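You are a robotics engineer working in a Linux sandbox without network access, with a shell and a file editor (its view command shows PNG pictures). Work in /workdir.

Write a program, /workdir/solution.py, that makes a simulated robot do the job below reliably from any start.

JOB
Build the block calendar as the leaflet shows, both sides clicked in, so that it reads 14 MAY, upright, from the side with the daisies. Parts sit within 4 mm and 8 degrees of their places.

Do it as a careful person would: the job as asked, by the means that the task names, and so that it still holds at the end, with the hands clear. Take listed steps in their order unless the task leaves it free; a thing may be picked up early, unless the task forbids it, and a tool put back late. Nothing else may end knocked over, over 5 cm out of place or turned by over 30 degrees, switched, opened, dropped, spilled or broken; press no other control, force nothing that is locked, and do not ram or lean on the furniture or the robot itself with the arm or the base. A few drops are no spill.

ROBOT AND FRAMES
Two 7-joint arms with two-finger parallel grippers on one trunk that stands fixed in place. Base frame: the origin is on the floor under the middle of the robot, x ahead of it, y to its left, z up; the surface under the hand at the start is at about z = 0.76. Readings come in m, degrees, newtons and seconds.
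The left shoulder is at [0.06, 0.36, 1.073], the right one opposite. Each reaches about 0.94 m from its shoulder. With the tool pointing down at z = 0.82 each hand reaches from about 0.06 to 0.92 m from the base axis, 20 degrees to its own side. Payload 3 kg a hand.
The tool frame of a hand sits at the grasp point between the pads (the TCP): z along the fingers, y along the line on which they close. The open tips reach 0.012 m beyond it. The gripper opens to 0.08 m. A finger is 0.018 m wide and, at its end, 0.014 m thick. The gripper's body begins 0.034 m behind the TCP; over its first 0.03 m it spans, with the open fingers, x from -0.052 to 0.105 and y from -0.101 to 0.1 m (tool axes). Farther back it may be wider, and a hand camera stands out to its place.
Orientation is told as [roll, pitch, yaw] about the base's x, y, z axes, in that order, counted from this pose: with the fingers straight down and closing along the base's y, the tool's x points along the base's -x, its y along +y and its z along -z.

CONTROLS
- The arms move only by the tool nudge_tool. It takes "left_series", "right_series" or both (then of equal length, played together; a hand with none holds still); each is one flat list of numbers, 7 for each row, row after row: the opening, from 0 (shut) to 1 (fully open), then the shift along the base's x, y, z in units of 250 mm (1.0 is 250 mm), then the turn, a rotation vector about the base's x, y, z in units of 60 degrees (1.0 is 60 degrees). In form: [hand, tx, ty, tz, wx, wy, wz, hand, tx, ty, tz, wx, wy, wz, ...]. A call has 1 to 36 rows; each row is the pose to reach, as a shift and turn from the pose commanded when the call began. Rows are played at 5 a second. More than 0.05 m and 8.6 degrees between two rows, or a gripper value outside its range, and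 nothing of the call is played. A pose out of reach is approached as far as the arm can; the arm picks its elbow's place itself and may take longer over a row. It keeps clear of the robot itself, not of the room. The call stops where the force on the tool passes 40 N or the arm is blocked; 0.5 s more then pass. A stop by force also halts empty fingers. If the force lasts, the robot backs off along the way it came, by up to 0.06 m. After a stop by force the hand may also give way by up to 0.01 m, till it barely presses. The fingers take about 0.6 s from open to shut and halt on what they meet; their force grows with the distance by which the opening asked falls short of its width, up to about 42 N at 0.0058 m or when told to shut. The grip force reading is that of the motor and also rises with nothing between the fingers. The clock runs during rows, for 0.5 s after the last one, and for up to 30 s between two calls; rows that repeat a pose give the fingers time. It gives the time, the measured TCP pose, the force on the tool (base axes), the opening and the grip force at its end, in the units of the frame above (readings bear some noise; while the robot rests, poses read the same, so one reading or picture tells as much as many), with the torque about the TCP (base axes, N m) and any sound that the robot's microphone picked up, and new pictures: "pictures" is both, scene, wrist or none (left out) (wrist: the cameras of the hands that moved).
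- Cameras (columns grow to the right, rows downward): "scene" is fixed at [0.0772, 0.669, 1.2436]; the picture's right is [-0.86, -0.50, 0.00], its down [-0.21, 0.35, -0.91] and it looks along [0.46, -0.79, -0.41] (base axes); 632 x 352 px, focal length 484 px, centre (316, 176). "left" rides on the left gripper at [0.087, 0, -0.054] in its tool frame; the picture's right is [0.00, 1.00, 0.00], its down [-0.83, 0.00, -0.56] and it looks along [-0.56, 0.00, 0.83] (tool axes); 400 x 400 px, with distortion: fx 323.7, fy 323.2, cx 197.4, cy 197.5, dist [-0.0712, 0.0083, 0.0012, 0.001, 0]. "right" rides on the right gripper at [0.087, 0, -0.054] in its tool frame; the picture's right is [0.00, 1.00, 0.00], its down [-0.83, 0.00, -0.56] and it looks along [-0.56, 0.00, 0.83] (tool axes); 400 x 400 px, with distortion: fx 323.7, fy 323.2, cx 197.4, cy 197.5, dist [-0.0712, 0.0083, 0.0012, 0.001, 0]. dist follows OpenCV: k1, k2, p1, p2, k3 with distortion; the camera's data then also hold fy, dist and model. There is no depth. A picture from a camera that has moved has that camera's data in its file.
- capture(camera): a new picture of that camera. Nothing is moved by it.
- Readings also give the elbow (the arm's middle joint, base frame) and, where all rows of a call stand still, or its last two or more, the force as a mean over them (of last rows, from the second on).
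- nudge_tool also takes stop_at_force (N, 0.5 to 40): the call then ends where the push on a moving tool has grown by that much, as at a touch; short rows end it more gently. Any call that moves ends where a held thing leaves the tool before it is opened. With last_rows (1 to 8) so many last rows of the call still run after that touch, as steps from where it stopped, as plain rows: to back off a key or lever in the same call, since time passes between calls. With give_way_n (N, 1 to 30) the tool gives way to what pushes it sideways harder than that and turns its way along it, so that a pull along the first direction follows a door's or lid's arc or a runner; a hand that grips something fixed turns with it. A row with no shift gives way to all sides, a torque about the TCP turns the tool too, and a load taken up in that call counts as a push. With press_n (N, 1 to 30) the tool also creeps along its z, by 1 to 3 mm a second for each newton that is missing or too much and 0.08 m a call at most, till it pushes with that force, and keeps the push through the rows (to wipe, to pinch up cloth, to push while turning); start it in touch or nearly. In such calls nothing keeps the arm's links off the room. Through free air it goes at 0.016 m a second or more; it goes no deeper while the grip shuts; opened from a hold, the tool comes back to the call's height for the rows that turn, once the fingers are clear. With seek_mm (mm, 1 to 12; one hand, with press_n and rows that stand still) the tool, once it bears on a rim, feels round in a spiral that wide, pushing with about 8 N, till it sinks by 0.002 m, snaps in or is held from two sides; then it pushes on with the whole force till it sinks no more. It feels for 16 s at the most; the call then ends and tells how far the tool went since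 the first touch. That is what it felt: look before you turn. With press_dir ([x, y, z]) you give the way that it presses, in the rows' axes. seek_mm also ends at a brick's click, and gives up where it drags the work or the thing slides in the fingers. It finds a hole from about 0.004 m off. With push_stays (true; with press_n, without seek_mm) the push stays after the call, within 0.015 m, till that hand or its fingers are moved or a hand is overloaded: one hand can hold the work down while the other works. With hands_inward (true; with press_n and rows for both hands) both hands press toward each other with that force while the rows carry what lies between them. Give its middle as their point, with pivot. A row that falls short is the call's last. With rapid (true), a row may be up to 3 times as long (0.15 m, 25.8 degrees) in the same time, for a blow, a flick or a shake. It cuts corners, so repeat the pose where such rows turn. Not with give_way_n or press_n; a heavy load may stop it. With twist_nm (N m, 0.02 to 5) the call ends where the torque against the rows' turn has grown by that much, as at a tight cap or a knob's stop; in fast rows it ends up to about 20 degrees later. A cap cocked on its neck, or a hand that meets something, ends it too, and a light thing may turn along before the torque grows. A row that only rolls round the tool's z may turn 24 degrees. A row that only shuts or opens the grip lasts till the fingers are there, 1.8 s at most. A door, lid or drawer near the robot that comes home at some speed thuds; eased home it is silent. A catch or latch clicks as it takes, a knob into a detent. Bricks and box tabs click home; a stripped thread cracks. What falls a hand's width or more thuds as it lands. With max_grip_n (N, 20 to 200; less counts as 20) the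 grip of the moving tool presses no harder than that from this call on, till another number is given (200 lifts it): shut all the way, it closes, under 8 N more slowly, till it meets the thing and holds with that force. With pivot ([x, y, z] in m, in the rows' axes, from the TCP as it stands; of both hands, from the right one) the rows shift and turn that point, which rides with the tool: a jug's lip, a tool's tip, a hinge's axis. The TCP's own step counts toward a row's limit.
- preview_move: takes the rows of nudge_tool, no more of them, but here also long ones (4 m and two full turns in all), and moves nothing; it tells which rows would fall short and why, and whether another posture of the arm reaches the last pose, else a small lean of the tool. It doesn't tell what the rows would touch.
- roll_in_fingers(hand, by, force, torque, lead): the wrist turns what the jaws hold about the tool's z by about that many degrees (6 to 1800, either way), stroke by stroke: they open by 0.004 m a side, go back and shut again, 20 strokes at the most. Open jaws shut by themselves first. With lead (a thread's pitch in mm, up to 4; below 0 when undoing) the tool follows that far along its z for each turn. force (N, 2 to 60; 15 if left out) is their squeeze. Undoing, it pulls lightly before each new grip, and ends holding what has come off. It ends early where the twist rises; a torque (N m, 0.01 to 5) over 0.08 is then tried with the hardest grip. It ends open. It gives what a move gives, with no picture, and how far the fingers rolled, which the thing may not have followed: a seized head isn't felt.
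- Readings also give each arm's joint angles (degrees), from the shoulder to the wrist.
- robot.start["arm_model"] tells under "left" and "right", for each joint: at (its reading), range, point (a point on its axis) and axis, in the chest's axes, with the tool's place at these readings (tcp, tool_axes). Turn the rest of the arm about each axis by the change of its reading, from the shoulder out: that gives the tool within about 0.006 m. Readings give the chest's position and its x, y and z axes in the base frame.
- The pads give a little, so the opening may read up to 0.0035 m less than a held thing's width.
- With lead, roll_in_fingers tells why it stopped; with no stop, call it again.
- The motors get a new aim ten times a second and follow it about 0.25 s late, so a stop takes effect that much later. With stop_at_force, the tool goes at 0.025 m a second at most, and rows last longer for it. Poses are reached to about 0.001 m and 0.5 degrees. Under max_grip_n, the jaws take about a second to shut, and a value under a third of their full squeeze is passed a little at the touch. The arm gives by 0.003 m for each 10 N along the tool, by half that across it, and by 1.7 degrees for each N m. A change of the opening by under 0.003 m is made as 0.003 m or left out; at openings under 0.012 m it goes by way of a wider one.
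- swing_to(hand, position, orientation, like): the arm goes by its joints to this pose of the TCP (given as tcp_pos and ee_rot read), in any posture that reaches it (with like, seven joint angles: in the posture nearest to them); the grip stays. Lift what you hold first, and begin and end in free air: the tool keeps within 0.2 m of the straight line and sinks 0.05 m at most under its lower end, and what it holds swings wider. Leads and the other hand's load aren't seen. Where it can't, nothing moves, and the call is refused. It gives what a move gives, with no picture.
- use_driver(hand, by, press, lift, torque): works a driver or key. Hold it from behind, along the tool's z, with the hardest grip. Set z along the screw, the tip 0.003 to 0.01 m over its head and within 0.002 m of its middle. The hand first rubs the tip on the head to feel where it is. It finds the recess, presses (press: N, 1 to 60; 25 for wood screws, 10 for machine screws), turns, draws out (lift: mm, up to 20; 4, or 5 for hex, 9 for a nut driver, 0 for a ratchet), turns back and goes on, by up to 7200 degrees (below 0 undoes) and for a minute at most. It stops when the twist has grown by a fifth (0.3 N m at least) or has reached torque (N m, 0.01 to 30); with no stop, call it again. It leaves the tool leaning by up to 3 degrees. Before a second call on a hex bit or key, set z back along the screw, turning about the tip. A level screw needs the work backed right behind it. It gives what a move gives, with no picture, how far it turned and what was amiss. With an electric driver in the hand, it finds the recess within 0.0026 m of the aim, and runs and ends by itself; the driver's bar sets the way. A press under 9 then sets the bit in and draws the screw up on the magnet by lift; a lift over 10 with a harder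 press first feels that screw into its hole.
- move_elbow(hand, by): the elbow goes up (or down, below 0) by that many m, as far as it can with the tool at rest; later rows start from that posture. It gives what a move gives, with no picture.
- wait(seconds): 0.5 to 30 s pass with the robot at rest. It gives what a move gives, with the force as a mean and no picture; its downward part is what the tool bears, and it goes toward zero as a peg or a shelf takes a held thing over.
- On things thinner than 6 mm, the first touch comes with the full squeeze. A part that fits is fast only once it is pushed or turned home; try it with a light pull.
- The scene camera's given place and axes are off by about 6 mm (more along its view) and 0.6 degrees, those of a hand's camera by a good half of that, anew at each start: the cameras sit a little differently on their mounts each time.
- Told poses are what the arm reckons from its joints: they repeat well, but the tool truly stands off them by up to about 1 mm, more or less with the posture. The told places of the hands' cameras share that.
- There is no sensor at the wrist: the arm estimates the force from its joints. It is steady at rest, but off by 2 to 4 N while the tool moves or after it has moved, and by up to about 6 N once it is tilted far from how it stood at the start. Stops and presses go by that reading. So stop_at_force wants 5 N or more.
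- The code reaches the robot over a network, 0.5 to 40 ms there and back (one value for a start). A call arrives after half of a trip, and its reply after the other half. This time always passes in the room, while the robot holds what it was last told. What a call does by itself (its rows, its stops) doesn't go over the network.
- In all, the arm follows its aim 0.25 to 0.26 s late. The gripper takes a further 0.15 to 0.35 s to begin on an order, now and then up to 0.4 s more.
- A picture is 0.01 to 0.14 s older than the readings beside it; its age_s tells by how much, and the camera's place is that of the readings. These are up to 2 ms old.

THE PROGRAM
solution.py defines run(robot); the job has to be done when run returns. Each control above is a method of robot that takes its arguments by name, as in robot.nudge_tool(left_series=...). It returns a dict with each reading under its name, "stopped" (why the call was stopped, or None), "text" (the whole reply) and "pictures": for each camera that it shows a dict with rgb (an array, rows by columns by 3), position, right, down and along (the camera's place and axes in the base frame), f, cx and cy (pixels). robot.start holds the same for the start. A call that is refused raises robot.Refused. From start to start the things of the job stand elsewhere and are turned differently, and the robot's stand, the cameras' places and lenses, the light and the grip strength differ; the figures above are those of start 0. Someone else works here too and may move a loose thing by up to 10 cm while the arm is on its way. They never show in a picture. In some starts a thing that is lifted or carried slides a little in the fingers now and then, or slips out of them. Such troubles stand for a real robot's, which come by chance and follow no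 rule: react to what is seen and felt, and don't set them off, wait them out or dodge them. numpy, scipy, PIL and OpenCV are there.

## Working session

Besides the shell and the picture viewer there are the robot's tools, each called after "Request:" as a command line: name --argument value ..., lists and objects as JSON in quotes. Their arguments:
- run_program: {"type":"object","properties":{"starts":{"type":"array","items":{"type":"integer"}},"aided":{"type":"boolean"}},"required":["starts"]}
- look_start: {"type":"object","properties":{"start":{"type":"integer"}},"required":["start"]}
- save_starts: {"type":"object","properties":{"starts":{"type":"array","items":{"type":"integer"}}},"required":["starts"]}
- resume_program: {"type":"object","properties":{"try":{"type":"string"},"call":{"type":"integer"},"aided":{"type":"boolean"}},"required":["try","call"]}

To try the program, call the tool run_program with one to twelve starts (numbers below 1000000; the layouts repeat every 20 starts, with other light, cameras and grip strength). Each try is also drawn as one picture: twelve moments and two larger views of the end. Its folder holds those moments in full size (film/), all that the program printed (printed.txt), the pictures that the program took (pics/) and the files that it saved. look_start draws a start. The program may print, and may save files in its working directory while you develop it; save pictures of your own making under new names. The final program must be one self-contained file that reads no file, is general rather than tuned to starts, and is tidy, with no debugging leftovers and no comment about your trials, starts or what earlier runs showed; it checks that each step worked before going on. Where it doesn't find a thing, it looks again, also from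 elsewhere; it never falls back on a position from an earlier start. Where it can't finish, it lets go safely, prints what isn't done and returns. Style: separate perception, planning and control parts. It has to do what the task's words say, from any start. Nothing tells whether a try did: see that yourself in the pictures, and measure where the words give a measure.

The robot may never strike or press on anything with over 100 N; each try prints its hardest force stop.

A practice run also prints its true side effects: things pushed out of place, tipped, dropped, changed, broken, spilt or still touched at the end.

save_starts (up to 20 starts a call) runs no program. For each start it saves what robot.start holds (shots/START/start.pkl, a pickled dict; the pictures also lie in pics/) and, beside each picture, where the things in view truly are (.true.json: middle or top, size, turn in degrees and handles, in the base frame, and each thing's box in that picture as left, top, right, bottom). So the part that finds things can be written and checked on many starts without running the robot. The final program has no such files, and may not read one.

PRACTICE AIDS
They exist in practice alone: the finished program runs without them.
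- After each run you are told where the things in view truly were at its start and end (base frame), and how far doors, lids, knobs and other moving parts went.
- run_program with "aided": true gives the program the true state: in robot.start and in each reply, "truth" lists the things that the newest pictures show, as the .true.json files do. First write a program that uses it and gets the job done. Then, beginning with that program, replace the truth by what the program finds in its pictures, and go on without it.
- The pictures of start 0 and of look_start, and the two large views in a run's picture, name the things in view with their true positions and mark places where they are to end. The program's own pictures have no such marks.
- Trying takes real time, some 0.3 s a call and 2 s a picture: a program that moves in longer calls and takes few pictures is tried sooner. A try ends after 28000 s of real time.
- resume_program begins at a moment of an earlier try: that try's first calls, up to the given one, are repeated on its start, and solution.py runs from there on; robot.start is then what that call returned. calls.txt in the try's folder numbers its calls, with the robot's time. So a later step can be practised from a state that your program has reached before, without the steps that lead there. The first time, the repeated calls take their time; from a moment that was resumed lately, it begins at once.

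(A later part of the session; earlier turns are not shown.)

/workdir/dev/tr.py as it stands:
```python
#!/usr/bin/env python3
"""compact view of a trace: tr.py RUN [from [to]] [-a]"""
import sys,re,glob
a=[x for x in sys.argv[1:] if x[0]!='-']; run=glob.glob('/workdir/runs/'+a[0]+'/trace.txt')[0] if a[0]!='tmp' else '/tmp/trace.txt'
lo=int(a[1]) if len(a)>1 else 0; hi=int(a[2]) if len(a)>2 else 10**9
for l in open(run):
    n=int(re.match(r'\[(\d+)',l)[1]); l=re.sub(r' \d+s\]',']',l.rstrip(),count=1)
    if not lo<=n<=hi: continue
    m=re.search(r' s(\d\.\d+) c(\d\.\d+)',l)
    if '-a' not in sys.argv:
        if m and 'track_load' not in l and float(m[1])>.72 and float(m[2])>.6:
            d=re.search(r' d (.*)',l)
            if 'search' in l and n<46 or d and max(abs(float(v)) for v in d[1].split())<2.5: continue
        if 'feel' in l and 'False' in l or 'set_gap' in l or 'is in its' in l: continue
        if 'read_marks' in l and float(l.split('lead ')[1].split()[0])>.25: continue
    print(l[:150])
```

```bash
cd /workdir; ls; ls dev; wc -l src/*.py; python3 dev/tr.py 041_start62 72 202 -a | cut -c1-220 | head -150
```

```text
dev
pics
runs
shots
solution.py
src
start0
a.png
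b.png
base.py
base2.py
build.py
caps.py
chaos.py
colstat.py
crop.py
dims.py
ed.py
fit0.py
glyphs.pkl
glyphs.py
held.py
leaf.png
lib.py
logrobot.py
m.png
m0.png
m1.png
memrun.py
memwatch.sh
mk.sh
mkc.sh
mkr.sh
mont.py
pics.py
plan_all.py
rect.py
resume.py
slips.py
smoke.py
sum.py
t_collect.py
t_prev.py
tab.py
tab2.py
tr.py
trace.py
unused.py
v_along.py
v_cases.py
v_lead.py
v_mom.py
v_search.py
x_cal.py
x_load.py
x_push.py
x_stop.py
    23 src/00_head.py
   223 src/10_geom.py
   295 src/15_parts.py
   397 src/20_percept.py
    50 src/22_mount.py
    72 src/23_marks.py
   203 src/24_find.py
   124 src/30_plan_arm.py
    81 src/32_plan_route.py
   435 src/34_plan_grasp.py
   160 src/40_control.py
   278 src/50_cell.py
   336 src/60_job.py
  2677 total
[74] feel left False z 0.8338 err -0.3 -0.4 0.6 0.0 -0.1 -0.1 F [-0.2, 1.0, 0.9]
[76] set_gap left 8.0 39N q [-14.  46.  34.  95. -33.  49.  34.]
[76] sits left side False off -180.7 32.3 -2.7 0.0 -0.2 0.1
[78] _call left stopped in row 9 (left hand): the held thing left the tool; the commanded pose is now the measured one | 13.4 81.7 -0.9 0.1 0.0 -0.1 q
[79] >> Trying again: the left side slipped out of the fingers.
[82] track_calendar s1.00 c0.92 v0.67 n40 d 1.3 -0.4 -0.4 -0.1 -0.0 0.2
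[82] search orange bar s0.71 c0.49 v1.00 n28 dbt0.17 at [0.674 0.017 0.788]
[82] track left side s0.25 c0.37 v1.00 n16 d -6.6 0.9 -0.1 -0.0 -0.1 -0.7
[82] search left side s0.71 c0.89 v0.97 n19 dbt0.08 at [0.737 0.091 0.769]
[82] track left side s0.82 c0.89 v0.97 n22 d -1.4 0.7 4.0 6.2 -4.3 1.3
[84] track left side s0.94 c0.93 v1.00 n31 d -0.9 -0.9 3.2 4.8 3.8 2.6
[84] track left side s1.00 c0.91 v1.00 n54 d -0.0 -0.0 0.0 -0.0 -0.0 -0.0
[84] track left side s0.93 c0.91 v1.00 n54 d -0.1 -0.2 0.3 0.2 0.2 0.2
[84] search_tumbled left side s0.93 c0.91 v1.00 n54 dbt0.05 n=2 at [0.735 0.09  0.776] tilt 12 d -0.1 -0.2 0.3 0.2 0.2 0.2
[84] sits left side False off -85.9 51.2 -32.3 32.6 -74.6 25.4
[84] TRANSFER left side left w42 [12.  0.  6.] [0.731 0.092 0.789] yaw -54 tilt 29 -> [0.684 0.016 0.814] yaw 91 tilt 53 True
[86] track_calendar s0.92 c0.91 v0.31 n19 d 0.5 0.5 0.2 0.0 -0.0 0.1
[86] track left side s0.80 c0.89 v1.00 n32 d 0.7 0.1 0.4 -0.3 0.6 -0.0
[86] search left side s0.39 c0.85 v1.00 n28 dbt0.10 at [0.74  0.082 0.768]
[89] feel left False z 0.7889 err -0.7 0.3 -0.3 -0.1 -0.1 0.1 F [-0.3, -0.7, 0.3]
[91] set_gap left 41.0 37N q [-13.  57.  33.  97. -60.  12.   5.]
[91] sits left side False off -86.0 51.9 -32.0 32.0 -74.7 25.9
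[95] track_load left side s0.84 c0.94 v1.00 n30 d(tool) -1.5 0.1 0.4 0.0 -0.3 -0.2
[95] track_calendar s0.93 c0.83 v1.18 n71 d -0.3 0.6 0.2 -0.1 0.1 -0.3
[96] feel left False z 0.8153 err -0.2 0.3 0.1 0.0 0.1 0.2 F [-1.0, 0.2, 0.5]
[103] track_calendar s0.91 c0.83 v0.87 n52 d -0.4 0.7 -0.0 0.1 -0.1 0.4
[103] track left side s0.84 c0.94 v1.00 n16 d -0.6 0.9 0.1 -0.1 0.0 0.0
[103] search left side s0.84 c0.94 v1.00 n16 dbt0.00 at [0.683 0.005 0.809]
[103] sits left side True off -0.5 -0.0 0.0 0.1 -0.1 -0.2
[103] TRANSFER left side right w8 [ 0.  0. 26.] [0.683 0.006 0.835] yaw 0 tilt 0 -> [0.684 0.005 0.835] yaw 1 tilt 0 True
[106] track_calendar s0.91 c0.80 v1.14 n68 d 0.8 -1.3 -0.1 0.0 -0.1 -0.4
[106] track left side s0.89 c0.93 v1.00 n21 d 2.1 -1.3 0.1 -0.0 -0.0 0.3
[109] feel right False z 0.8356 err -0.3 -0.3 0.2 -0.0 -0.0 0.1 F [1.4, -0.3, 0.6]
[111] set_gap right 8.0 40N q [  3.  55.  37.  81. -37.  57.  48.]
[111] sits left side True off -0.6 0.9 0.1 0.0 -0.1 0.5
[112] feel right True z 0.8353 err 0.7 0.4 34.9 -0.1 -0.0 0.1 F [-0.1, -0.4, 2.8]
[113] feel right True z 0.8351 err 2.2 1.8 34.8 0.0 -0.6 -0.1 F [0.1, -0.9, 3.6]
[116] track_load left side s0.77 c0.93 v0.92 n34 d(tool) -0.2 1.0 -1.1 0.1 0.0 0.1
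[116] track_calendar s0.94 c0.77 v1.14 n68 d 2.2 2.7 -0.1 0.0 -0.0 0.2
[117] feel right True z 0.8424 err -0.0 -0.2 8.9 0.2 0.0 0.2 F [0.4, 0.4, -0.6]
[118] feel right True z 0.8351 err 0.4 0.5 27.7 0.0 -0.1 0.0 F [1.4, 0.6, 0.6]
[119] feel right True z 0.8351 err 0.9 -0.4 35.0 -0.1 -0.1 -0.1 F [0.9, -0.3, 1.5]
[120] feel right True z 0.8348 err 1.9 0.6 34.7 0.1 -0.4 -0.1 F [-0.3, -0.6, 3.7]
[123] track_load left side s0.80 c0.93 v0.89 n35 d(tool) 0.5 0.0 -0.7 -0.0 0.0 -0.0
[123] track_calendar s0.96 c0.77 v1.14 n69 d 0.7 0.8 0.3 -0.0 0.1 0.0
[124] feel right True z 0.8445 err 0.2 0.6 11.4 0.1 -0.2 0.0 F [1.6, 0.6, 0.3]
[125] feel right True z 0.8349 err 0.0 -0.2 25.4 -0.1 0.4 0.0 F [0.2, 0.1, 0.5]
[126] feel right True z 0.8349 err 1.0 -0.1 35.0 -0.1 0.1 -0.1 F [-0.1, -0.2, 2.5]
[127] feel right True z 0.8342 err 3.1 1.0 34.3 0.2 -0.7 0.0 F [-0.1, -2.1, 3.5]
[130] track_load left side s0.89 c0.93 v0.93 n35 d(tool) 1.6 -0.0 0.1 0.1 0.0 -0.0
[130] track_calendar s0.95 c0.80 v1.16 n69 d 0.1 1.2 -0.1 -0.0 -0.2 -0.1
[131] feel right True z 0.8437 err 0.1 0.1 10.6 0.1 -0.2 -0.0 F [0.9, 1.3, -0.4]
[132] feel right True z 0.8345 err -0.2 -0.3 25.8 0.0 0.0 0.0 F [1.4, 0.0, 1.7]
[133] feel right True z 0.8344 err 0.9 1.1 34.9 0.0 -0.3 -0.0 F [2.9, 0.7, 2.8]
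[134] feel right True z 0.8342 err 2.5 1.2 34.8 0.0 -0.2 -0.0 F [-0.4, -0.8, 4.7]
[137] track_load left side s0.80 c0.93 v0.90 n35 d(tool) -0.2 -0.0 -0.6 0.0 0.1 0.0
[137] track_calendar s0.95 c0.80 v1.18 n71 d -0.0 1.6 -0.0 0.0 0.1 0.1
[138] feel right True z 0.8433 err 0.2 0.2 10.8 -0.0 -0.1 -0.1 F [-1.3, 1.2, 0.3]
[139] feel right True z 0.8431 err 0.1 0.1 34.8 -0.1 0.3 -0.0 F [-0.6, 1.3, 0.3]
[141] feel right True z 0.8434 err -0.4 -0.0 10.4 -0.0 -0.2 -0.1 F [0.9, -0.1, 0.1]
[142] feel right True z 0.8431 err 0.9 0.2 34.7 -0.1 0.3 -0.0 F [0.8, 0.0, 0.6]
[144] feel right True z 0.8433 err -1.0 -0.2 10.3 0.1 -0.4 0.4 F [0.0, -0.1, 1.4]
[145] feel right True z 0.8432 err 0.5 0.3 34.9 -0.1 -0.0 -0.0 F [0.6, 0.0, 1.7]
[147] feel right True z 0.8435 err -0.0 -0.3 10.5 0.5 0.2 -0.1 F [1.5, -0.1, 1.9]
[148] feel right True z 0.8435 err 0.1 0.1 35.0 -0.1 0.1 0.0 F [1.0, -0.5, 2.1]
[150] feel right True z 0.8429 err -0.8 0.2 9.9 -0.1 0.0 -0.1 F [1.4, 0.4, 0.5]
[151] feel right True z 0.8427 err 0.2 0.0 34.8 -0.1 0.1 0.1 F [1.6, -1.4, 0.3]
[152] seek () {} z 0.8364 F [0.9, -0.5, 0.0]  stopped in row 3 (right hand): it sank and bears again, or is held from two sides; the com
[153] feel right True z 0.8363 err 1.4 1.0 34.9 -0.0 -0.1 0.0 F [1.0, -0.8, 2.3]
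[154] feel right True z 0.8362 err 2.2 0.6 34.9 0.1 -0.6 -0.1 F [0.0, -0.8, 4.6]
[157] track_load left side s0.73 c0.93 v0.91 n35 d(tool) 0.7 0.0 -0.1 -0.0 0.0 0.0
[157] track_calendar s0.98 c0.79 v1.17 n70 d -1.8 0.8 -0.1 -0.0 -0.0 -0.9
[158] feel right True z 0.8420 err 0.7 -0.2 9.7 -0.1 0.0 0.0 F [0.6, 0.2, 0.5]
[159] feel right True z 0.8419 err 0.0 0.1 34.9 -0.1 0.3 0.1 F [0.4, -0.5, 0.5]
[161] feel right True z 0.8422 err -0.3 -0.5 9.4 -0.1 -0.2 0.1 F [1.8, -0.6, -0.3]
[162] feel right True z 0.8422 err 0.2 0.1 35.0 0.2 0.1 -0.3 F [0.8, 0.3, 0.5]
[164] feel right True z 0.8420 err -0.8 0.1 9.2 0.1 -0.1 -0.2 F [0.3, -0.3, 0.6]
[165] feel right True z 0.8419 err 1.0 0.3 34.9 -0.2 0.4 0.0 F [0.0, -0.3, 1.0]
[167] feel right True z 0.8425 err -0.4 -0.2 9.7 0.1 -0.4 0.3 F [1.1, -0.2, 1.1]
[168] feel right True z 0.8425 err 0.0 0.3 35.0 0.0 0.0 0.0 F [1.1, -0.2, 1.3]
[170] feel right True z 0.8416 err -0.2 -0.1 8.8 0.0 0.0 -0.2 F [0.5, 0.3, 0.2]
[171] feel right True z 0.8414 err 0.5 0.2 34.8 -0.1 0.0 -0.0 F [0.7, 0.6, 0.5]
[173] feel right True z 0.8386 err -0.4 0.4 35.2 -0.0 -0.2 -0.7 F [0.2, -0.4, 0.8]
[173] seek () {} z 0.8386 F [0.2, -0.4, 0.8]  stopped in row 3 (right hand): the force on the tool changed by as much as was asked; the
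[174] >> Trying again: the left side doesn't go down into its place.
[175] _call right short | -4.9 -18.4 -1.3 0.2 -0.1 -0.6 q [31.3, 76.1, 20.9, 23.7, -20.4, 81.2, 39.9]
[176] _call right short | -1.9 -1.1 -13.4 0.1 -0.0 0.0 q [33.9, 69.3, 8.3, 28.1, -7.6, 82.3, 38.0]
[176] >> Trying again: the right hand didn't get where it was going.
[177] _call right short | -7.4 -18.5 39.3 0.4 -0.3 -0.1 q [35.2, 74.0, 5.8, 20.1, -5.4, 85.2, 36.9]
[178] _call right short | -2.5 -0.7 -26.9 0.0 -0.0 -0.0 q [35.6, 67.1, 3.2, 28.0, -2.7, 84.2, 36.7]
[178] >> Trying again: the right hand didn't get where it was going.
[179] _call right short | -9.5 -18.4 63.8 0.4 -0.3 -0.1 q [35.8, 67.6, 2.3, 28.2, -2.0, 83.4, 36.6]
[180] _call right short | -1.6 -1.4 -43.2 0.0 -0.0 -0.0 q [36.4, 67.2, 0.4, 26.4, -0.2, 85.6, 36.2]
[180] >> Trying again: the right hand didn't get where it was going.
[181] _call right short | -10.9 -16.3 62.9 0.4 -0.3 -0.1 q [36.6, 66.8, 0.2, 29.9, 0.0, 82.6, 36.4]
[182] _call right short | -2.4 -2.2 -34.9 0.1 0.0 0.0 q [36.6, 65.1, 0.1, 29.2, 0.1, 84.9, 36.4]
[182] >> Trying again: the right hand didn't get where it was going.
[183] _call right short | -11.9 -16.3 72.8 0.5 -0.4 -0.1 q [36.7, 68.0, -0.1, 26.2, 0.3, 84.9, 36.4]
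[184] _call right short | -0.8 -0.3 -42.8 0.1 -0.4 0.0 q [36.9, 65.7, -0.5, 28.1, 0.5, 85.0, 36.4]
[184] >> Trying again: the right hand didn't get where it was going.
[185] _call right short | -11.9 -15.1 74.7 0.4 -0.7 -0.2 q [36.9, 69.0, -0.5, 24.2, 0.4, 85.7, 36.5]
[186] _call right short | -1.4 -1.0 -42.6 0.2 -0.1 0.0 q [37.0, 66.2, -0.6, 26.7, 0.6, 85.8, 36.5]
[186] >> Trying again: the right hand didn't get where it was going.
[187] _call right short | -12.6 -14.4 76.3 0.5 -0.7 -0.2 q [37.1, 68.8, -0.6, 24.4, 0.6, 85.7, 36.5]
[188] _call right short | -0.8 -0.5 -49.5 0.0 -0.1 0.0 q [36.9, 65.3, 0.2, 29.1, -0.2, 84.3, 36.7]
[188] >> Trying again: the right hand didn't get where it was going.
[189] _call right short | -11.3 -12.4 62.2 0.5 -0.8 -0.2 q [37.0, 67.1, -0.2, 29.5, 0.2, 82.2, 36.7]
[190] _call right short | -1.4 -0.6 -42.1 0.1 -0.1 0.0 q [37.0, 67.0, -0.2, 27.1, 0.1, 84.5, 36.7]
[190] >> Trying again: the right hand didn't get where it was going.
[191] _call right short | -12.1 -12.4 62.3 0.4 -0.7 -0.2 q [37.0, 68.4, 0.1, 27.1, -0.1, 83.4, 36.8]
[192] _call right short | -1.3 -1.2 -42.6 0.1 0.0 0.0 q [37.1, 68.6, -0.5, 24.2, 0.5, 86.0, 36.7]
[192] >> Trying again: the right hand didn't get where it was going.
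[193] _call right short | -12.6 -11.6 63.7 0.5 -0.8 -0.2 q [37.1, 70.6, -0.3, 22.9, 0.3, 85.3, 36.8]
[194] _call right short | -1.4 -1.2 -43.8 0.0 0.0 0.0 q [37.2, 68.3, -0.3, 24.7, 0.3, 85.8, 36.8]
[194] >> Trying again: the right hand didn't get where it was going.
[195] _call right short | -12.1 -11.4 63.0 0.5 -0.8 -0.2 q [37.2, 69.7, -0.5, 24.6, 0.4, 84.5, 36.7]
[196] _call right short | -2.0 -1.0 -43.0 0.0 0.0 0.0 q [37.1, 66.0, 0.1, 28.9, -0.1, 83.9, 36.9]
[196] >> Trying again: the right hand didn't get where it was going.
[196] >> Not finished, as the right hand didn't get where it was going. Not in place: left side, green bar, orange bar, yellow bar, pink cube, blue cu
[197] _call right short | -13.2 -10.9 63.2 0.5 -0.7 -0.2 q [37.1, 69.1, 0.1, 25.7, -0.1, 84.1, 36.9]
[198] _call right short | -1.9 -1.7 -43.2 0.0 -0.0 -0.0 q [37.0, 65.0, 0.5, 30.7, -0.4, 83.2, 37.0]
[198] >> Clearing the hands again: the right hand didn't get where it was going.
[199] _call right short | -13.6 -11.5 62.6 0.4 -0.5 0.2 q [37.0, 67.9, 0.2, 27.8, -0.2, 83.4, 36.5]
[200] _call right short | -1.8 -1.7 -42.7 -0.0 0.0 0.0 q [37.0, 67.8, 0.3, 25.6, -0.3, 85.8, 36.5]
[200] >> Clearing the hands again: the right hand didn't get where it was going.
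[201] _call right short | -14.9 -11.7 71.9 0.4 -0.5 0.2 q [36.9, 66.4, 0.8, 29.2, -0.8, 83.5, 36.7]
[202] _call right short | -1.7 -2.3 -35.6 0.2 -0.3 0.0 q [36.8, 66.1, 0.9, 26.3, -0.9, 86.4, 36.7]
[202] >> Clearing the hands again: the right hand didn't get where it was going.
```

```bash
cd /workdir; cat src/60_job.py
```

```text
# ======================================================================================
# Job
# ======================================================================================

class Builder:
    """Does the leaflet's steps in order, and takes up again whatever didn't come off."""

    ROUNDS = 60
    SETBACKS = 12

    def __init__(self, robot):
        self.cell = Cell(robot)
        self.clicked = set()
        self.corner_seen = False
        self.loosenings = []
        self.mishaps = collections.defaultdict(list)
        self.setbacks = collections.Counter()

    @property
    def scene(self):
        return self.cell.scene

    def missing(self):
        return [part for part in STEPS if self.scene is None or part not in self.scene.built]

    def build(self):
        self.cell.survey()
        for _ in range(self.ROUNDS):
            part = next(iter(self.missing()), None)
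            try:
                self.free_hands()
                if part is not None:
                    self.advance(part)
                elif self.inspect():
                    return
            except Setback as setback:
                print(f"Trying again: {setback}.")
                self.setbacks[part] += 1
                if self.setbacks[part] > self.SETBACKS:
                    raise
        raise Setback("it takes too many goes")

    def sits(self, part, distance=2.5 * MM, angle=4.0):
        twist = self.scene.misplacement(part)
        return (np.linalg.norm(twist[:3]) < distance
                and np.degrees(np.linalg.norm(twist[3:])) < angle)

    def advance(self, part):
        """Looks at the part and does the one thing that brings it nearer to its place."""
        cell, scene = self.cell, self.scene
        cell.locate(part)
        if cell.calendar_strayed:
            cell.locate_calendar()
            cell.locate(part)
        if self.sits(part) and (part.shape is not SIDE or part in self.clicked):
            scene.built.append(part)
            print(f"The {part.name} is in its place.")
        elif part in self.clicked:
            shift = (scene.poses[part] - scene.place(part))[:3, 3] * (1, 1, 0)
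            scene.move_plinth(shifted(scene.poses[PLINTH], shift))
            cell.calendar_strayed = True
            raise Setback(f"the plinth has shifted with the {part.name}")
        elif (plan := plan_push(part, scene, cell.hands)) is not None:
            self.push(part, plan)
        elif (other := in_the_way(part, scene, cell.hands)) is not None:
            cell.locate(other)
            self.transfer(other, self.planner(other).aside())
        else:
            self.transfer(part, self.planner(part).onward())

    def planner(self, part):
        return TransferPlanner(part, self.scene, self.cell.hands, self.mishaps[part])

    def transfer(self, part, options):
        if not options:
            self.make_room(part)
            return
        hand, grasp, width, target, final = options[0]
        attempt = (hand, self.scene.poses[part] @ grasp)
        try:
            self.grip(hand, part, grasp, width)
            if not (final and part.shape is SIDE and self.sits(part, 5 * MM, 6.0)
                    and self.click(hand, hand.tool)):
                self.carry(hand, target, final)
            self.let_go(hand)
        except Setback:
            self.mishaps[part].append(attempt)
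            raise

    def make_room(self, part):
        """Sees to a part that no hand can take on its way.

        The other side will do as well for the first slot. The hands may have more room than is
        assumed. Failing that, the part is slid free.
        """
        cell, scene = self.cell, self.scene
        if part is RIGHT_SIDE and LEFT_SIDE in scene.poses and self.planner(LEFT_SIDE).onward():
            scene.poses[part], scene.poses[LEFT_SIDE] = scene.poses[LEFT_SIDE], scene.poses[part]
            return
        if not self.corner_seen:
            self.corner_seen = True
            cell.locate_gift_box()
            return
        self.mishaps[part].clear()
        plan = plan_loosening(part, scene, cell.hands, self.loosenings)
        if plan is None:
            self.corner_seen = scene.gift_box is not None
            raise Setback(f"there is no way to move the {part.name}")
        self.loosenings.append(plan)
        self.push(part, plan)
        raise Setback(f"the {part.name} had to be slid free")

    def grip(self, hand, part, grasp, width):
        cell, scene = self.cell, self.scene
        planned = scene.poses[part]
        cell.move(hand, way_in(planned @ grasp)[0])
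        picture = hand.look()
        if part not in cell.observe([picture], part):
            raise Setback(f"the {part.name} isn't where it was")
        cell.reads(part, [picture])
        distance, angle = distance_and_angle(planned, scene.poses[part])
        if distance > 8 * MM or angle > 8:
            raise Setback(f"the {part.name} isn't where it was")
        tool = scene.poses[part] @ grasp
        gap = widest_gap(tool, width, scene.obstacles([part]))
        if gap is None:
            raise Setback(f"there is no room for the fingers at the {part.name}")

        hand.set_gap(gap)
        if hand.feel(*way_in(tool)[1:]):
            hand.back_off()
            raise Setback(f"the hand touched something above the {part.name}")
        hand.set_gap(width - SQUEEZE if width > 3 * SQUEEZE else 0)
        if not -3.5 * MM < hand.gap - width < 1.5 * MM:
            hand.set_gap(max(gap, hand.gap + SLACK))
            hand.back_off()
            raise Setback(f"the fingers didn't close on the {part.name}")
        hand.load = Load(part, inverse(grasp), width)
        hand.clicked = False

    def measure_load(self, hand):
        """Sees how the part sits in the fingers. Returns the parts that the picture shows."""
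        cell, scene, part = self.cell, self.scene, hand.load.part
        hand.check_hold()
        picture = hand.look()
        sighting = track_load(part, picture.tool @ hand.load.pose, picture, scene)
        if sighting.support < SEEN:
            return set()
        hand.load = hand.load._replace(pose=inverse(picture.tool) @ sighting.pose)
        return {part, *cell.observe([picture])}

    def carry(self, hand, target, final):
        """Lifts the gripped part and brings it down at the target."""
        cell, scene, part = self.cell, self.scene, hand.load.part
        hand.rise(lift_over(part, scene.poses[part], scene.things([part])))
        hand.check_hold()
        looked = False
        for _ in range(5):
            lift = lift_over(part, target, scene.things([part])) * EZ
            cell.move(hand, shifted(target @ inverse(hand.load.pose), lift))
            seen = self.measure_load(hand)
            if part not in seen:
                raise Setback(f"the {part.name} doesn't sit in the fingers as it should")
            if final and PLINTH not in seen and (cell.calendar_strayed or not looked):
                cell.locate_calendar()
                looked, target = True, least_turned(scene.set_downs(part), target)
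                continue
            if final:
                target = least_turned(scene.set_downs(part), target)
            tool = target @ inverse(hand.load.pose)
            if not fits(hand, tool, hand.load.width + SLACK, scene.obstacles([part])):
                raise Setback(f"the hand has no room to set the {part.name} down")
            if distance_and_angle(hand.aim, shifted(tool, lift)) > (6 * MM, 0):
                continue
            if self.lower(hand, tool, lift, final):
                return
            hand.rise(lift[2])
            looked = False
        raise Setback(f"the {part.name} doesn't go down into its place")

    def lower(self, hand, tool, lift, final):
        """Brings the held part down. Tells whether it arrived."""
        part, rightward = hand.load.part, self.scene.poses[PLINTH][:3, 0]
        way = way_down(part, tool @ hand.load.pose, lift[2], self.scene, final)
        hand.feel(*(shifted(tool, x * rightward + z * EZ) for x, z in way), stride=3.5 * MM)
        hand.check_hold()
        if part.shape is SIDE or (part is ROOF and final):
            self.find_slot(hand, tool)
        if hand.height_over(tool) > 5 * MM:
            return False
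        # A side that is held by its edges or from aside would slide in the fingers under a press.
        backed = hand.load.width < 10 * MM and lean_of(tool) < 25
        if final and part.shape is SIDE and (backed or hand.clicked):
            return self.click(hand, tool)
        return True

    @staticmethod
    def find_slot(hand, tool):
        """Feels about for the way in, for as long as a tab stands on the rim of its slot."""
        def on_rim():
            return 5 * MM < hand.height_over(tool) < 15 * MM

        across = unit(np.cross(EZ, tool[:3, 1]))
        for shift in (0, 1.2, -1.2, 2.4, -2.4) if hand.load.part.shape is SIDE else ():
            if shift and on_rim():
                goal, raised = shifted(tool, shift * MM * across), shifted(hand.aim, 2 * MM * EZ)
                hand.glide(raised, shifted(goal, (raised - goal)[2, 3] * EZ))
                hand.feel(goal, stride=2 * MM)
            if on_rim():
                hand.press(12)
        if on_rim():
            hand.seek()

    def click(self, hand, tool):
        """Presses the held side home in its slot. Tells whether it was heard to click."""
        for force in (27, 36):
            if hand.height_over(tool) > -12 * MM and not hand.clicked:
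                hand.press(force)
        if hand.clicked:
            self.clicked.add(hand.load.part)
        return hand.clicked

    def let_go(self, hand):
        part, scene = hand.load.part, self.scene
        scene.poses[part] = scene.settled(part, hand.tool @ hand.load.pose)
        gap = widest_gap(hand.aim, hand.load.width, scene.obstacles([part]))
        hand.set_gap(gap or hand.load.width + SLACK)
        hand.load = None
        hand.back_off()
        hand.set_gap(WIDEST_GAP)

    def push(self, part, plan):
        """Makes one stroke with the fingers against the part."""
        cell, scene, hand = self.cell, self.scene, plan.hand
        cell.move(hand, way_in(plan.start)[0])
        if self.contradicts(hand.look(), part):
            raise Setback(f"the {part.name} isn't where it was")
        hand.set_gap(plan.gap)
        touched = hand.feel(*way_in(plan.start)[1:])
        if not touched:
            hand.feel(plan.end, force=10, stride=3 * MM)
            hand.glide(shifted(hand.aim, 2 * MM * unit((plan.start - plan.end)[:3, 3])))
            scene.poses[part] = plan.result
        hand.back_off()
        hand.set_gap(WIDEST_GAP)
        if touched:
            raise Setback(f"the hand touched something beside the {part.name}")

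    def contradicts(self, picture, part):
        """Tells whether the picture shows the calendar or the part other than they were seen."""
        cell, scene = self.cell, self.scene
        before = {thing: scene.poses[thing] for thing in (PLINTH, part)}
        cell.observe([picture], part)
        return cell.calendar_strayed or any(
            thing not in scene.poses or distance_and_angle(frame, scene.poses[thing])[0] > 3 * MM
            for thing, frame in before.items())

    def inspect(self):
        """Looks the finished calendar over from the daisies. What is amiss is to be done again."""
        cell, scene = self.cell, self.scene
        pictures, amiss = [], []
        for angle in (0, 35, -35):
            pictures.append(cell.look_at_front(angle))
            if PLINTH not in cell.observe(pictures[-1:]):
                cell.locate_calendar()
                pictures = []
                continue
            amiss = [part for part in ON_SHOW if self.looks_wrong(part, pictures)]
            if not amiss:
                return True
        if amiss:
            scene.built = STEPS[:STEPS.index(amiss[0])]
            scene.read.difference_update(amiss)
        raise Setback("the calendar doesn't look as the leaflet shows")

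    def looks_wrong(self, part, pictures):
        """Tells whether the pictures show that the part is gone, is off its place or misreads."""
        scene = self.scene
        sighting = track(part, scene.poses[part], pictures, scene)
        if sighting.in_view > 0.2 and sighting.colour < 0.3:
            return True
        if sighting.merit > SEEN:
            scene.poses[part] = sighting.pose
        blockers = view_blockers(scene, [part])
        evidence = sum(mark_evidence(part.shape, scene.poses[part], mark, picture, blockers)
                       for mark in part.marks[:1] for picture in pictures)
        return evidence < 0 or not self.sits(part, 3.5 * MM, 6.0)

    def free_hands(self):
        """Sets down what a hand still holds, or notes that it is gone."""
        for hand in self.cell.hands:
            if hand.load and not hand.lost_load:
                self.put_down(hand)
            if hand.load:
                self.scene.drop(hand.load.part, hand.tool @ hand.load.pose)
                hand.load = None
            if hand.opening < WIDEST_GAP:
                hand.set_gap(WIDEST_GAP)

    def put_down(self, hand):
        """Sets the held part down on the board; by feel alone if it isn't seen in the fingers."""
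        scene, part = self.scene, hand.load.part
        scene.poses[part] = hand.aim @ hand.load.pose
        target = plan_put_down(hand, scene)
        self.cell.move(hand, shifted(target @ inverse(hand.load.pose), HOVER * EZ))
        self.measure_load(hand)
        tool = target @ inverse(hand.load.pose)
        if not fits(hand, tool, hand.load.width + SLACK, scene.obstacles([part])):
            tool = shifted(hand.aim, -HOVER * EZ)
        hand.feel(tool)
        self.let_go(hand)

    def finish(self):
        """Leaves both hands empty and out of the way."""
        for _ in range(3 * (self.scene is not None)):
            try:
                self.free_hands()
                for hand in (self.cell.active, self.cell.other(self.cell.active)):
                    self.cell.park(hand)
                return
            except Setback as setback:
                print(f"Clearing the hands again: {setback}.")


def run(robot):
    builder = Builder(robot)
    try:
        builder.build()
        print("The calendar is built and reads 14 MAY.")
    except Setback as setback:
        print(f"Not finished, as {setback}. Not in place: "
              + ", ".join(part.name for part in builder.missing()) + ".")
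    finally:
        builder.finish()
```

```bash
cd /workdir; cat src/40_control.py src/50_cell.py
```

```text
# ======================================================================================
# Control
# ======================================================================================

class Setback(Exception):
    """A step didn't go as planned; looking and planning again may help."""


Load = collections.namedtuple("Load", "part pose width")


class Hand:
    """One arm with its gripper and its camera."""

    ROW_SHIFT, ROW_TURN, ROWS, CALL_TURN = 0.25, 60.0, 36, 150.0

    def __init__(self, robot, name):
        start = robot.start
        self.robot, self.name = robot, name
        chest = pose(start["chest position"], np.array(start["chest axes"]).T)
        self.kinematics = Kinematics(start["arm_model"][name], chest)
        self.mount = Mount()
        self.load = None
        self.clicked = False
        self.side = np.sign(self.kinematics.shoulder[1])
        self._note(start)
        self.opening = min(self.gap, WIDEST_GAP)
        self.aim, self._readings = self.tool, 1
        self.camera_on_tool = inverse(self.tool) @ camera_pose(start["pictures"][name])

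    def _note(self, reply):
        angles = Rotation.from_euler("xyz", reply[self.name + "_ee_rot"], degrees=True)
        self.tool = pose(reply[self.name + "_tcp_pos"], angles.as_matrix() @ TOOL_DOWN)
        self.gap = reply[self.name + "_finger_gap"]
        self.reply = reply
        self.clicked |= any(sound in str(reply.get("heard")) for sound in ("snap", "click"))

    def body(self):
        """The hand and what it carries, with room for that to sag, in the tool's frame."""
        down = -self.aim[2, :3]
        carried = [self.load.part.shape.blocks.moved(shifted(self.load.pose, sag * down))
                   for sag in (0, SAG)] if self.load else []
        return Boxes.union([hand_boxes(self.gap)] + carried)

    @property
    def lost_load(self):
        return self.load is not None and self.gap < self.load.width - 4 * MM

    def check_hold(self):
        if self.lost_load:
            raise Setback(f"the {self.load.part.name} slipped out of the fingers")

    def height_over(self, tool):
        return self.tool[2, 3] - tool[2, 3]

    def picture(self, shot):
        tool = camera_pose(shot) @ inverse(self.camera_on_tool)
        return Picture(shot, self.mount, tool, self.gap)

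    def look(self):
        return self.picture(self.robot.capture(camera=self.name)["pictures"][self.name])

    def _call(self, frames, **options):
        """One call of rows. Rows count from the pose last asked for, so that is kept as aim."""
        rows = []
        for frame in frames:
            twist = twist_between(self.aim, frame)
            rows += [self.opening / WIDEST_GAP, *twist[:3] / self.ROW_SHIFT,
                     *np.degrees(twist[3:]) / self.ROW_TURN]
        options[self.name + "_series"] = [round(float(value), 6) for value in rows]
        try:
            self._note(self.robot.nudge_tool(**options))
        except self.robot.Refused as refusal:
            raise Setback(f"the {self.name} hand refused a move ({refusal})") from refusal
        distance, angle = distance_and_angle(frames[-1], self.tool)
        if self.reply["stopped"] or "press_n" in options or distance > 4 * MM or angle > 3:
            self.aim, self._readings = self.tool, 1
            return False
        self._readings += 1
        share = max(1 / self._readings, 0.08)
        self.aim = twisted(frames[-1], share * twist_between(frames[-1], self.tool))
        return True

    def _play(self, frames, **options):
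        """Runs the tool through the poses. Tells whether it got to the last one."""
        frames = list(frames)
        while frames:
            count = 1
            while (count < min(len(frames), self.ROWS)
                   and distance_and_angle(self.aim, frames[count])[1] < self.CALL_TURN):
                count += 1
            if not self._call(frames[:count], **options):
                return False
            frames = frames[count:]
        return True

    def _eased(self, start, end, stride, angle):
        """The rows of one leg, short ones at its two ends."""
        count = self.kinematics.steps(start, end, stride, angle)
        lengths = np.concatenate([[0.35], np.ones(count - 1), [0.5, 0.15]])
        return list(self.kinematics.between(start, end, np.cumsum(lengths) / lengths.sum()))

    def travel(self, waypoints):
        """Goes along waypoints in free air, more gently with a load."""
        stride, angle = (0.022, 6.5) if self.load else (0.04, 8.0)
        frames = []
        for start, end in zip([self.aim] + waypoints[1:], waypoints[1:]):
            frames += self._eased(start, end, stride, angle)
        if not self._play(frames + frames[-1:]):
            self.rise(HOVER)
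            self.check_hold()
            raise Setback(f"the {self.name} hand didn't get where it was going")

    @property
    def wound_up(self):
        """Tells whether the upper arm's joints have gone round to near their stops."""
        return abs(self.reply[self.name + "_joint angles"][2]) > 85

    def unwind(self):
        """Swings the arm into its usual posture; the tool ends where it is."""
        angles = Rotation.from_matrix(self.aim[:3, :3] @ TOOL_DOWN).as_euler("xyz", degrees=True)
        usual = np.degrees(self.kinematics.solve(self.aim[None])[0][0])
        with contextlib.suppress(self.robot.Refused):
            self._note(self.robot.swing_to(hand=self.name, position=self.aim[:3, 3].tolist(),
                                           orientation=angles.tolist(), like=usual.tolist()))
            self.aim, self._readings = self.tool, 1

    def glide(self, *goals):
        """Goes straight from pose to pose nearby."""
        self._play(frame for start, end in zip([self.aim, *goals], goals)
                   for frame in self._eased(start, end, 0.008, 3.0))

    def rise(self, height):
        self.glide(shifted(self.aim, height * EZ))

    def back_off(self):
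        """Leaves the way it came in."""
        self.glide(*way_in(self.aim)[1::-1])

    def feel(self, *goals, force=7.0, stride=5 * MM):
        """Goes slowly through the poses, until it touches something. Tells whether it did."""
        frames = self.kinematics.along([self.aim, *goals], stride, 1.5)
        return not self._play([*frames, frames[-1]], stop_at_force=force)

    def set_gap(self, gap):
        self.opening = float(np.clip(gap, 0, WIDEST_GAP))
        self._call([self.aim])
        self._call([self.aim] * 2)

    def press(self, force):
        """Pushes down until that force is met, and eases off again."""
        self.feel(shifted(self.aim, -0.035 * EZ), force=force, stride=1.3 * MM)

    def seek(self):
        """Bears lightly on a rim and feels round for the hole. Eases off at the end."""
        self._call([self.aim] * 3, press_n=10, press_dir=[0, 0, -1], seek_mm=3)
        if not self.reply["stopped"]:
            self.press(5)


class Cell:
    """Both hands and the scene: gets a hand somewhere safely and keeps the scene up to date."""

    CLOSE_UP = (0.15, 0.19)

    def __init__(self, robot):
        self.hands = [Hand(robot, "left"), Hand(robot, "right")]
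        self.first_pictures = [hand.picture(robot.start["pictures"][hand.name])
                               for hand in self.hands]
        self.scene = None
        self.active = self.hands[0]
        self.calendar_strayed = False

    def other(self, hand):
        return self.hands[1 - self.hands.index(hand)]

    def obstacles(self, hand):
        return self.scene.obstacles([hand.load.part] if hand.load else [])

    def route(self, hand, goal):
        other = self.other(hand)
        obstacles = Boxes.union([self.obstacles(hand), other.body().moved(other.aim)])
        for margin in (15 * MM, 7 * MM, 2 * MM):
            waypoints = plan_route(hand.kinematics, hand.aim, goal, hand.body(), obstacles, margin)
            if waypoints is not None:
                return waypoints
        raise Setback(f"the {hand.name} hand has no clear way")

    def park(self, hand):
        home = tool_pose((0.42, 0.52 * hand.side, 1.05), 0)
        if distance_and_angle(hand.aim, home)[0] > 0.02:
            hand.travel(self.route(hand, home))

    def move(self, hand, goal):
        self.park(self.other(hand))
        self.active = hand
        if hand.wound_up and not hand.load:
            self.park(hand)
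            hand.unwind()
        hand.travel(self.route(hand, goal))

    def look_at(self, points, distances=CLOSE_UP, hands=None, earlier=(), without=(),
                facing=None):
        """A picture that shows as much of the points as it can, unlike the earlier pictures."""
        scene, target, options = self.scene, np.mean(points, axis=0), []
        loaded = [hand for hand in self.hands if hand.load]
        blockers = view_blockers(scene, [*without, *(hand.load.part for hand in loaded)])
        for hand in hands or loaded or self.hands:
            frames = viewpoints(hand, target, distances, self.obstacles(hand))
            if (hand is self.active and not earlier and not hand.load
                    and aims_at(hand, target, max(distances))):
                frames = np.concatenate([frames, hand.aim[None]])
            cameras = frames @ hand.camera_on_tool
            unseen = np.array([unseen_share(hand, frame, points, blockers) for frame in frames])
            costs = effort(hand, frames) + 25 * unseen
            if hand is not self.active:
                costs += 30 if earlier else 4
            if facing is not None:
                costs += 60 * (cameras[:, :3, 2] @ facing)
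            for picture in earlier:
                costs += 40 * np.maximum(cameras[:, :3, 2] @ picture.camera[:3, 2] - 0.75, 0)
            options += zip(costs, itertools.repeat(hand), frames)
        for _, hand, frame in sorted(options, key=lambda option: option[0])[:8]:
            try:
                if distance_and_angle(frame, hand.aim) > (1 * MM, 0):
                    self.move(hand, frame)
                return hand.look()
            except Setback:
                if hand.reply["stopped"]:
                    raise
        raise Setback("no hand gets a view")

    def look_at_front(self, angle):
        """A picture that shows the calendar's date and month, from that far round to a side."""
        plinth = self.scene.poses[PLINTH]
        faces = np.array([(x, -13, z) for x in (-34, 0, 34) for z in (3, 20, 44)]) * MM
        return self.look_at(apply(plinth, faces), facing=turn(EZ, angle) @ -plinth[:3, 1])

    def find_board(self):
        pictures = list(self.first_pictures)
        for ahead in (0.58, 0.7, 0.47):
            for hand in self.hands:
                hand.travel([hand.aim, tool_pose((ahead, 0.2 * hand.side, 1.14), 0, 18)])
                pictures.append(hand.look())
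            board = find_board(pictures)
            if board is not None:
                self.scene = Scene(board)
                return
        raise Setback("the work board isn't in sight")

    def scan(self, hand, shift=0):
        """Pictures from above of the hand's half of the board."""
        spots = [(-hand.side * along, shift, 0) for along in (0.21, 0.04)]
        return [self.look_at(apply(self.scene.board, [spot]), (0.3, 0.34), [hand])
                for spot in spots]

    def calibrate(self, hand, floor_doubt):
        """Finds the plinth and, from views all round it, how the hand's camera sits."""
        scene = self.scene
        for _ in range(3):
            overview = self.scan(hand)
            sighting = search(PLINTH, overview, scene)
            if sighting.merit < SEEN:
                overview = self.scan(hand, 0.04) + self.scan(self.other(hand), 0.04)
                sighting = search(PLINTH, overview, scene)
            if sighting.merit < SEEN:
                continue
            scene.poses[PLINTH] = sighting.pose
            pictures = []
            for view in calibration_views(hand, sighting.pose[:3, 3], scene.obstacles()):
                self.move(hand, view)
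                pictures.append(hand.look())
            scene.poses[PLINTH] = facing_right(sighting.pose, pictures, scene)
            plinth = hand.mount.calibrate(pictures, scene, floor_doubt)
            if plinth is not None:
                scene.poses[PLINTH] = plinth
                floor = plinth[2, 3] - BASE.depth(np.eye(3))
                scene.move_board(shifted(scene.board, (floor - scene.floor) * EZ))
                return overview
        raise Setback("the plinth isn't seen well enough")

    def survey(self):
        """Finds the board, sets up both cameras and notes where the parts lie."""
        self.find_board()
        scene = self.scene
        for side, seat in zip((RIGHT_SIDE, LEFT_SIDE), RACK_SEATS):
            scene.poses[side] = scene.rack @ seat
        pictures = self.calibrate(self.hands[0], 1 * MM) + self.calibrate(self.hands[1], 0.2 * MM)
        board = fit_edges(BOARD, scene.board, pictures, spread((4, 4, 0.1), (0.01, 0.01, 0.5)),
                          view_blockers(scene, []))
        scene.move_board(pose((*board.pose[:2, 3], scene.floor), levelled(board.pose[:3, :3])))
        seen = self.observe(pictures)
        for part in STEPS:
            if part.shape is not SIDE and not (part in seen and seen[part].merit > PLAIN):
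                with contextlib.suppress(Setback):
                    self.locate(part)

    def observe(self, pictures, wanted=None):
        """Brings the scene up to date with the pictures. Returns the sightings by part."""
        scene, seen = self.scene, {}
        held = {hand.load.part: hand.tool @ hand.load.pose for hand in self.hands if hand.load}
        scene.poses.update(held)
        calendar = track_calendar(scene.poses[PLINTH], pictures, scene)
        if calendar.support > 0.62 and calendar.firmness > 0.45 and calendar.length > 25:
            scene.move_plinth(calendar.pose)
            seen[PLINTH] = calendar
            self.calendar_strayed = False
        elif (calendar.support < SEEN or calendar.firmness < 0.35) and calendar.length > 40:
            self.calendar_strayed = True
        for part in reversed(STEPS):
            if part in held or (part is not wanted and (part in scene.built or part.shape is SIDE)):
                continue
            sighting = self._follow(part, pictures, part is wanted)
            if sighting.merit > SEEN:
                seen[part] = sighting
        return seen

    def _follow(self, part, pictures, wanted):
        """Looks for the part where it was, and elsewhere in the pictures if it isn't there."""
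        scene, known = self.scene, part in self.scene.poses
        sought, nearby = wanted and part not in scene.built, known and not wanted
        sighting = track(part, scene.poses[part], pictures, scene) if known else Sighting(None)
        if sighting.merit < (SHARP if sought else SEEN):
            found = search(part, pictures, scene, 0.13 if nearby else np.inf)
            if found.merit > (CLEAR if nearby else SEEN) and found.rank > sighting.rank + 0.1:
                level = track(part, found.pose, pictures, scene)
                sighting = level if level.rank > found.rank - 0.05 else found
        if sought and sighting.merit < CLEAR:
            patch = find_patch(part, pictures, scene)
            gone = sighting.pose is None or (sighting.in_view > 0.7 and sighting.colour < 0.25)
            if patch is None and gone:
                scene.forget(part)
            elif patch is not None and (
                    gone or distance_and_angle(patch, sighting.pose)[0] > part.shape.radius):
                scene.note(part, patch)
                return Sighting(None)
        if sighting.merit > SEEN and (not nearby or sighting.in_view > 0.8):
            scene.note(part, sighting.pose)
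        return sighting

    def hunt(self, part):
        """Looks for a lost part: first where it was, then all over, on ever fainter leads."""
        scene, lead = self.scene, Sighting(None)
        looks = [(functools.partial(self.scan, hand, shift), enough) for shift in (0, 0.07, -0.07)
                 for hand, enough in ((self.active, SEEN), (self.other(self.active), FAINT))]
        if part in scene.last_seen:
            below = [(*scene.last_seen[part][:2, 3], scene.floor)]
            looks.insert(0, (lambda: [self.look_at(below, (0.24, 0.3))], 0.4))
        for look, enough in looks:
            with contextlib.suppress(Setback):
                pictures = look()
                if part not in self.observe(pictures, part):
                    lead = best_of([lead, search(part, pictures, scene)])
            if part not in scene.poses and lead.merit > enough:
                scene.note(part, lead.pose)
            if part in scene.poses:
                scene.leads[part] = scene.poses[part][:3, 3]
                return
        scene.false_leads[part].clear()
        raise Setback(f"the {part.name} isn't in sight")

    def locate(self, part):
        """Looks at the part from close by until its pose, and what it reads, are sure."""
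        scene, pictures = self.scene, []
        for _ in range(9):
            if part not in scene.poses:
                self.hunt(part)
                pictures = []
            try:
                pictures.append(self.look_at(apply(scene.poses[part], part.shape.corners),
                                             earlier=pictures, without=[part]))
                if self._sure_of(part, pictures) and self.reads(part, pictures):
                    scene.leads.pop(part, None)
                    scene.false_leads[part].clear()
                    return
            except Setback:
                scene.forget(part)
        raise Setback(f"the {part.name} isn't seen well enough")

    def _sure_of(self, part, pictures):
        """One picture will do for a part that plainly lies level; else it takes two or three."""
        scene, before = self.scene, self.scene.poses[part]
        sighting = self.observe(pictures[-1:], part).get(part)
        if part not in scene.poses:
            return False
        plain = sighting and sighting.merit > PLAIN and scene.is_settled(part, sighting.pose)
        if distance_and_angle(before, scene.poses[part])[0] > (0.02 if plain else 0.06):
            pictures.clear()
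            return False
        if plain or len(pictures) < 2:
            return plain
        sighting = search_tumbled(part, scene.poses[part], pictures[-3:], scene)
        if sighting.merit > SEEN:
            scene.note(part, sighting.pose)
        elif len(pictures) > 2:
            scene.forget(part)
        return sighting.merit > SEEN

    def reads(self, part, pictures):
        """Sets the part's pose by its marks. Tells whether it is known which face is which."""
        scene = self.scene
        if part.marks:
            blockers = view_blockers(scene, [part])
            frame, lead = read_marks(part, scene.poses[part], pictures, blockers)
            surprise = part in scene.read and distance_and_angle(frame, scene.poses[part])[1] > 10
            if lead > READ[part.shape] * (2 if surprise else 1):
                scene.poses[part] = frame
                scene.read.add(part)
            elif lead > READ[part.shape]:
                scene.read.discard(part)
        return not part.marks or part in scene.read

    def locate_gift_box(self):
        """Looks behind the board's right corner, so that the hands may come closer there."""
        scene, pictures = self.scene, []
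        corner = apply(scene.board, [(BOARD_SIZE[0] / 2 + 0.04, BOARD_SIZE[1] / 2 + 0.06, 0.04)])
        for _ in range(2):
            pictures.append(self.look_at(corner, (0.26, 0.32), earlier=pictures))
        sighting = search_gift_box(pictures, scene)
        if sighting.merit > 0.4:
            scene.gift_box = sighting.pose

    def locate_calendar(self):
        """Looks at the calendar, and for it if it has been moved."""
        scene, pictures, before = self.scene, [], self.scene.poses[PLINTH]
        for distances in ((0.2, 0.3), (0.2, 0.3), (0.3, 0.38), (0.2, 0.3), (0.2, 0.3)):
            pictures.append(self.look_at(apply(scene.poses[PLINTH], BASE.corners), distances,
                                         earlier=pictures, without=[PLINTH] + scene.built))
            if PLINTH in self.observe(pictures[-1:]):
                return
            sighting = search_calendar(pictures[-1], scene)
            if sighting.merit > 0.35 and sighting.length > 25:
                scene.move_plinth(sighting.pose)
                pictures = []
        scene.move_plinth(before)
        raise Setback("the calendar isn't seen well enough")
```

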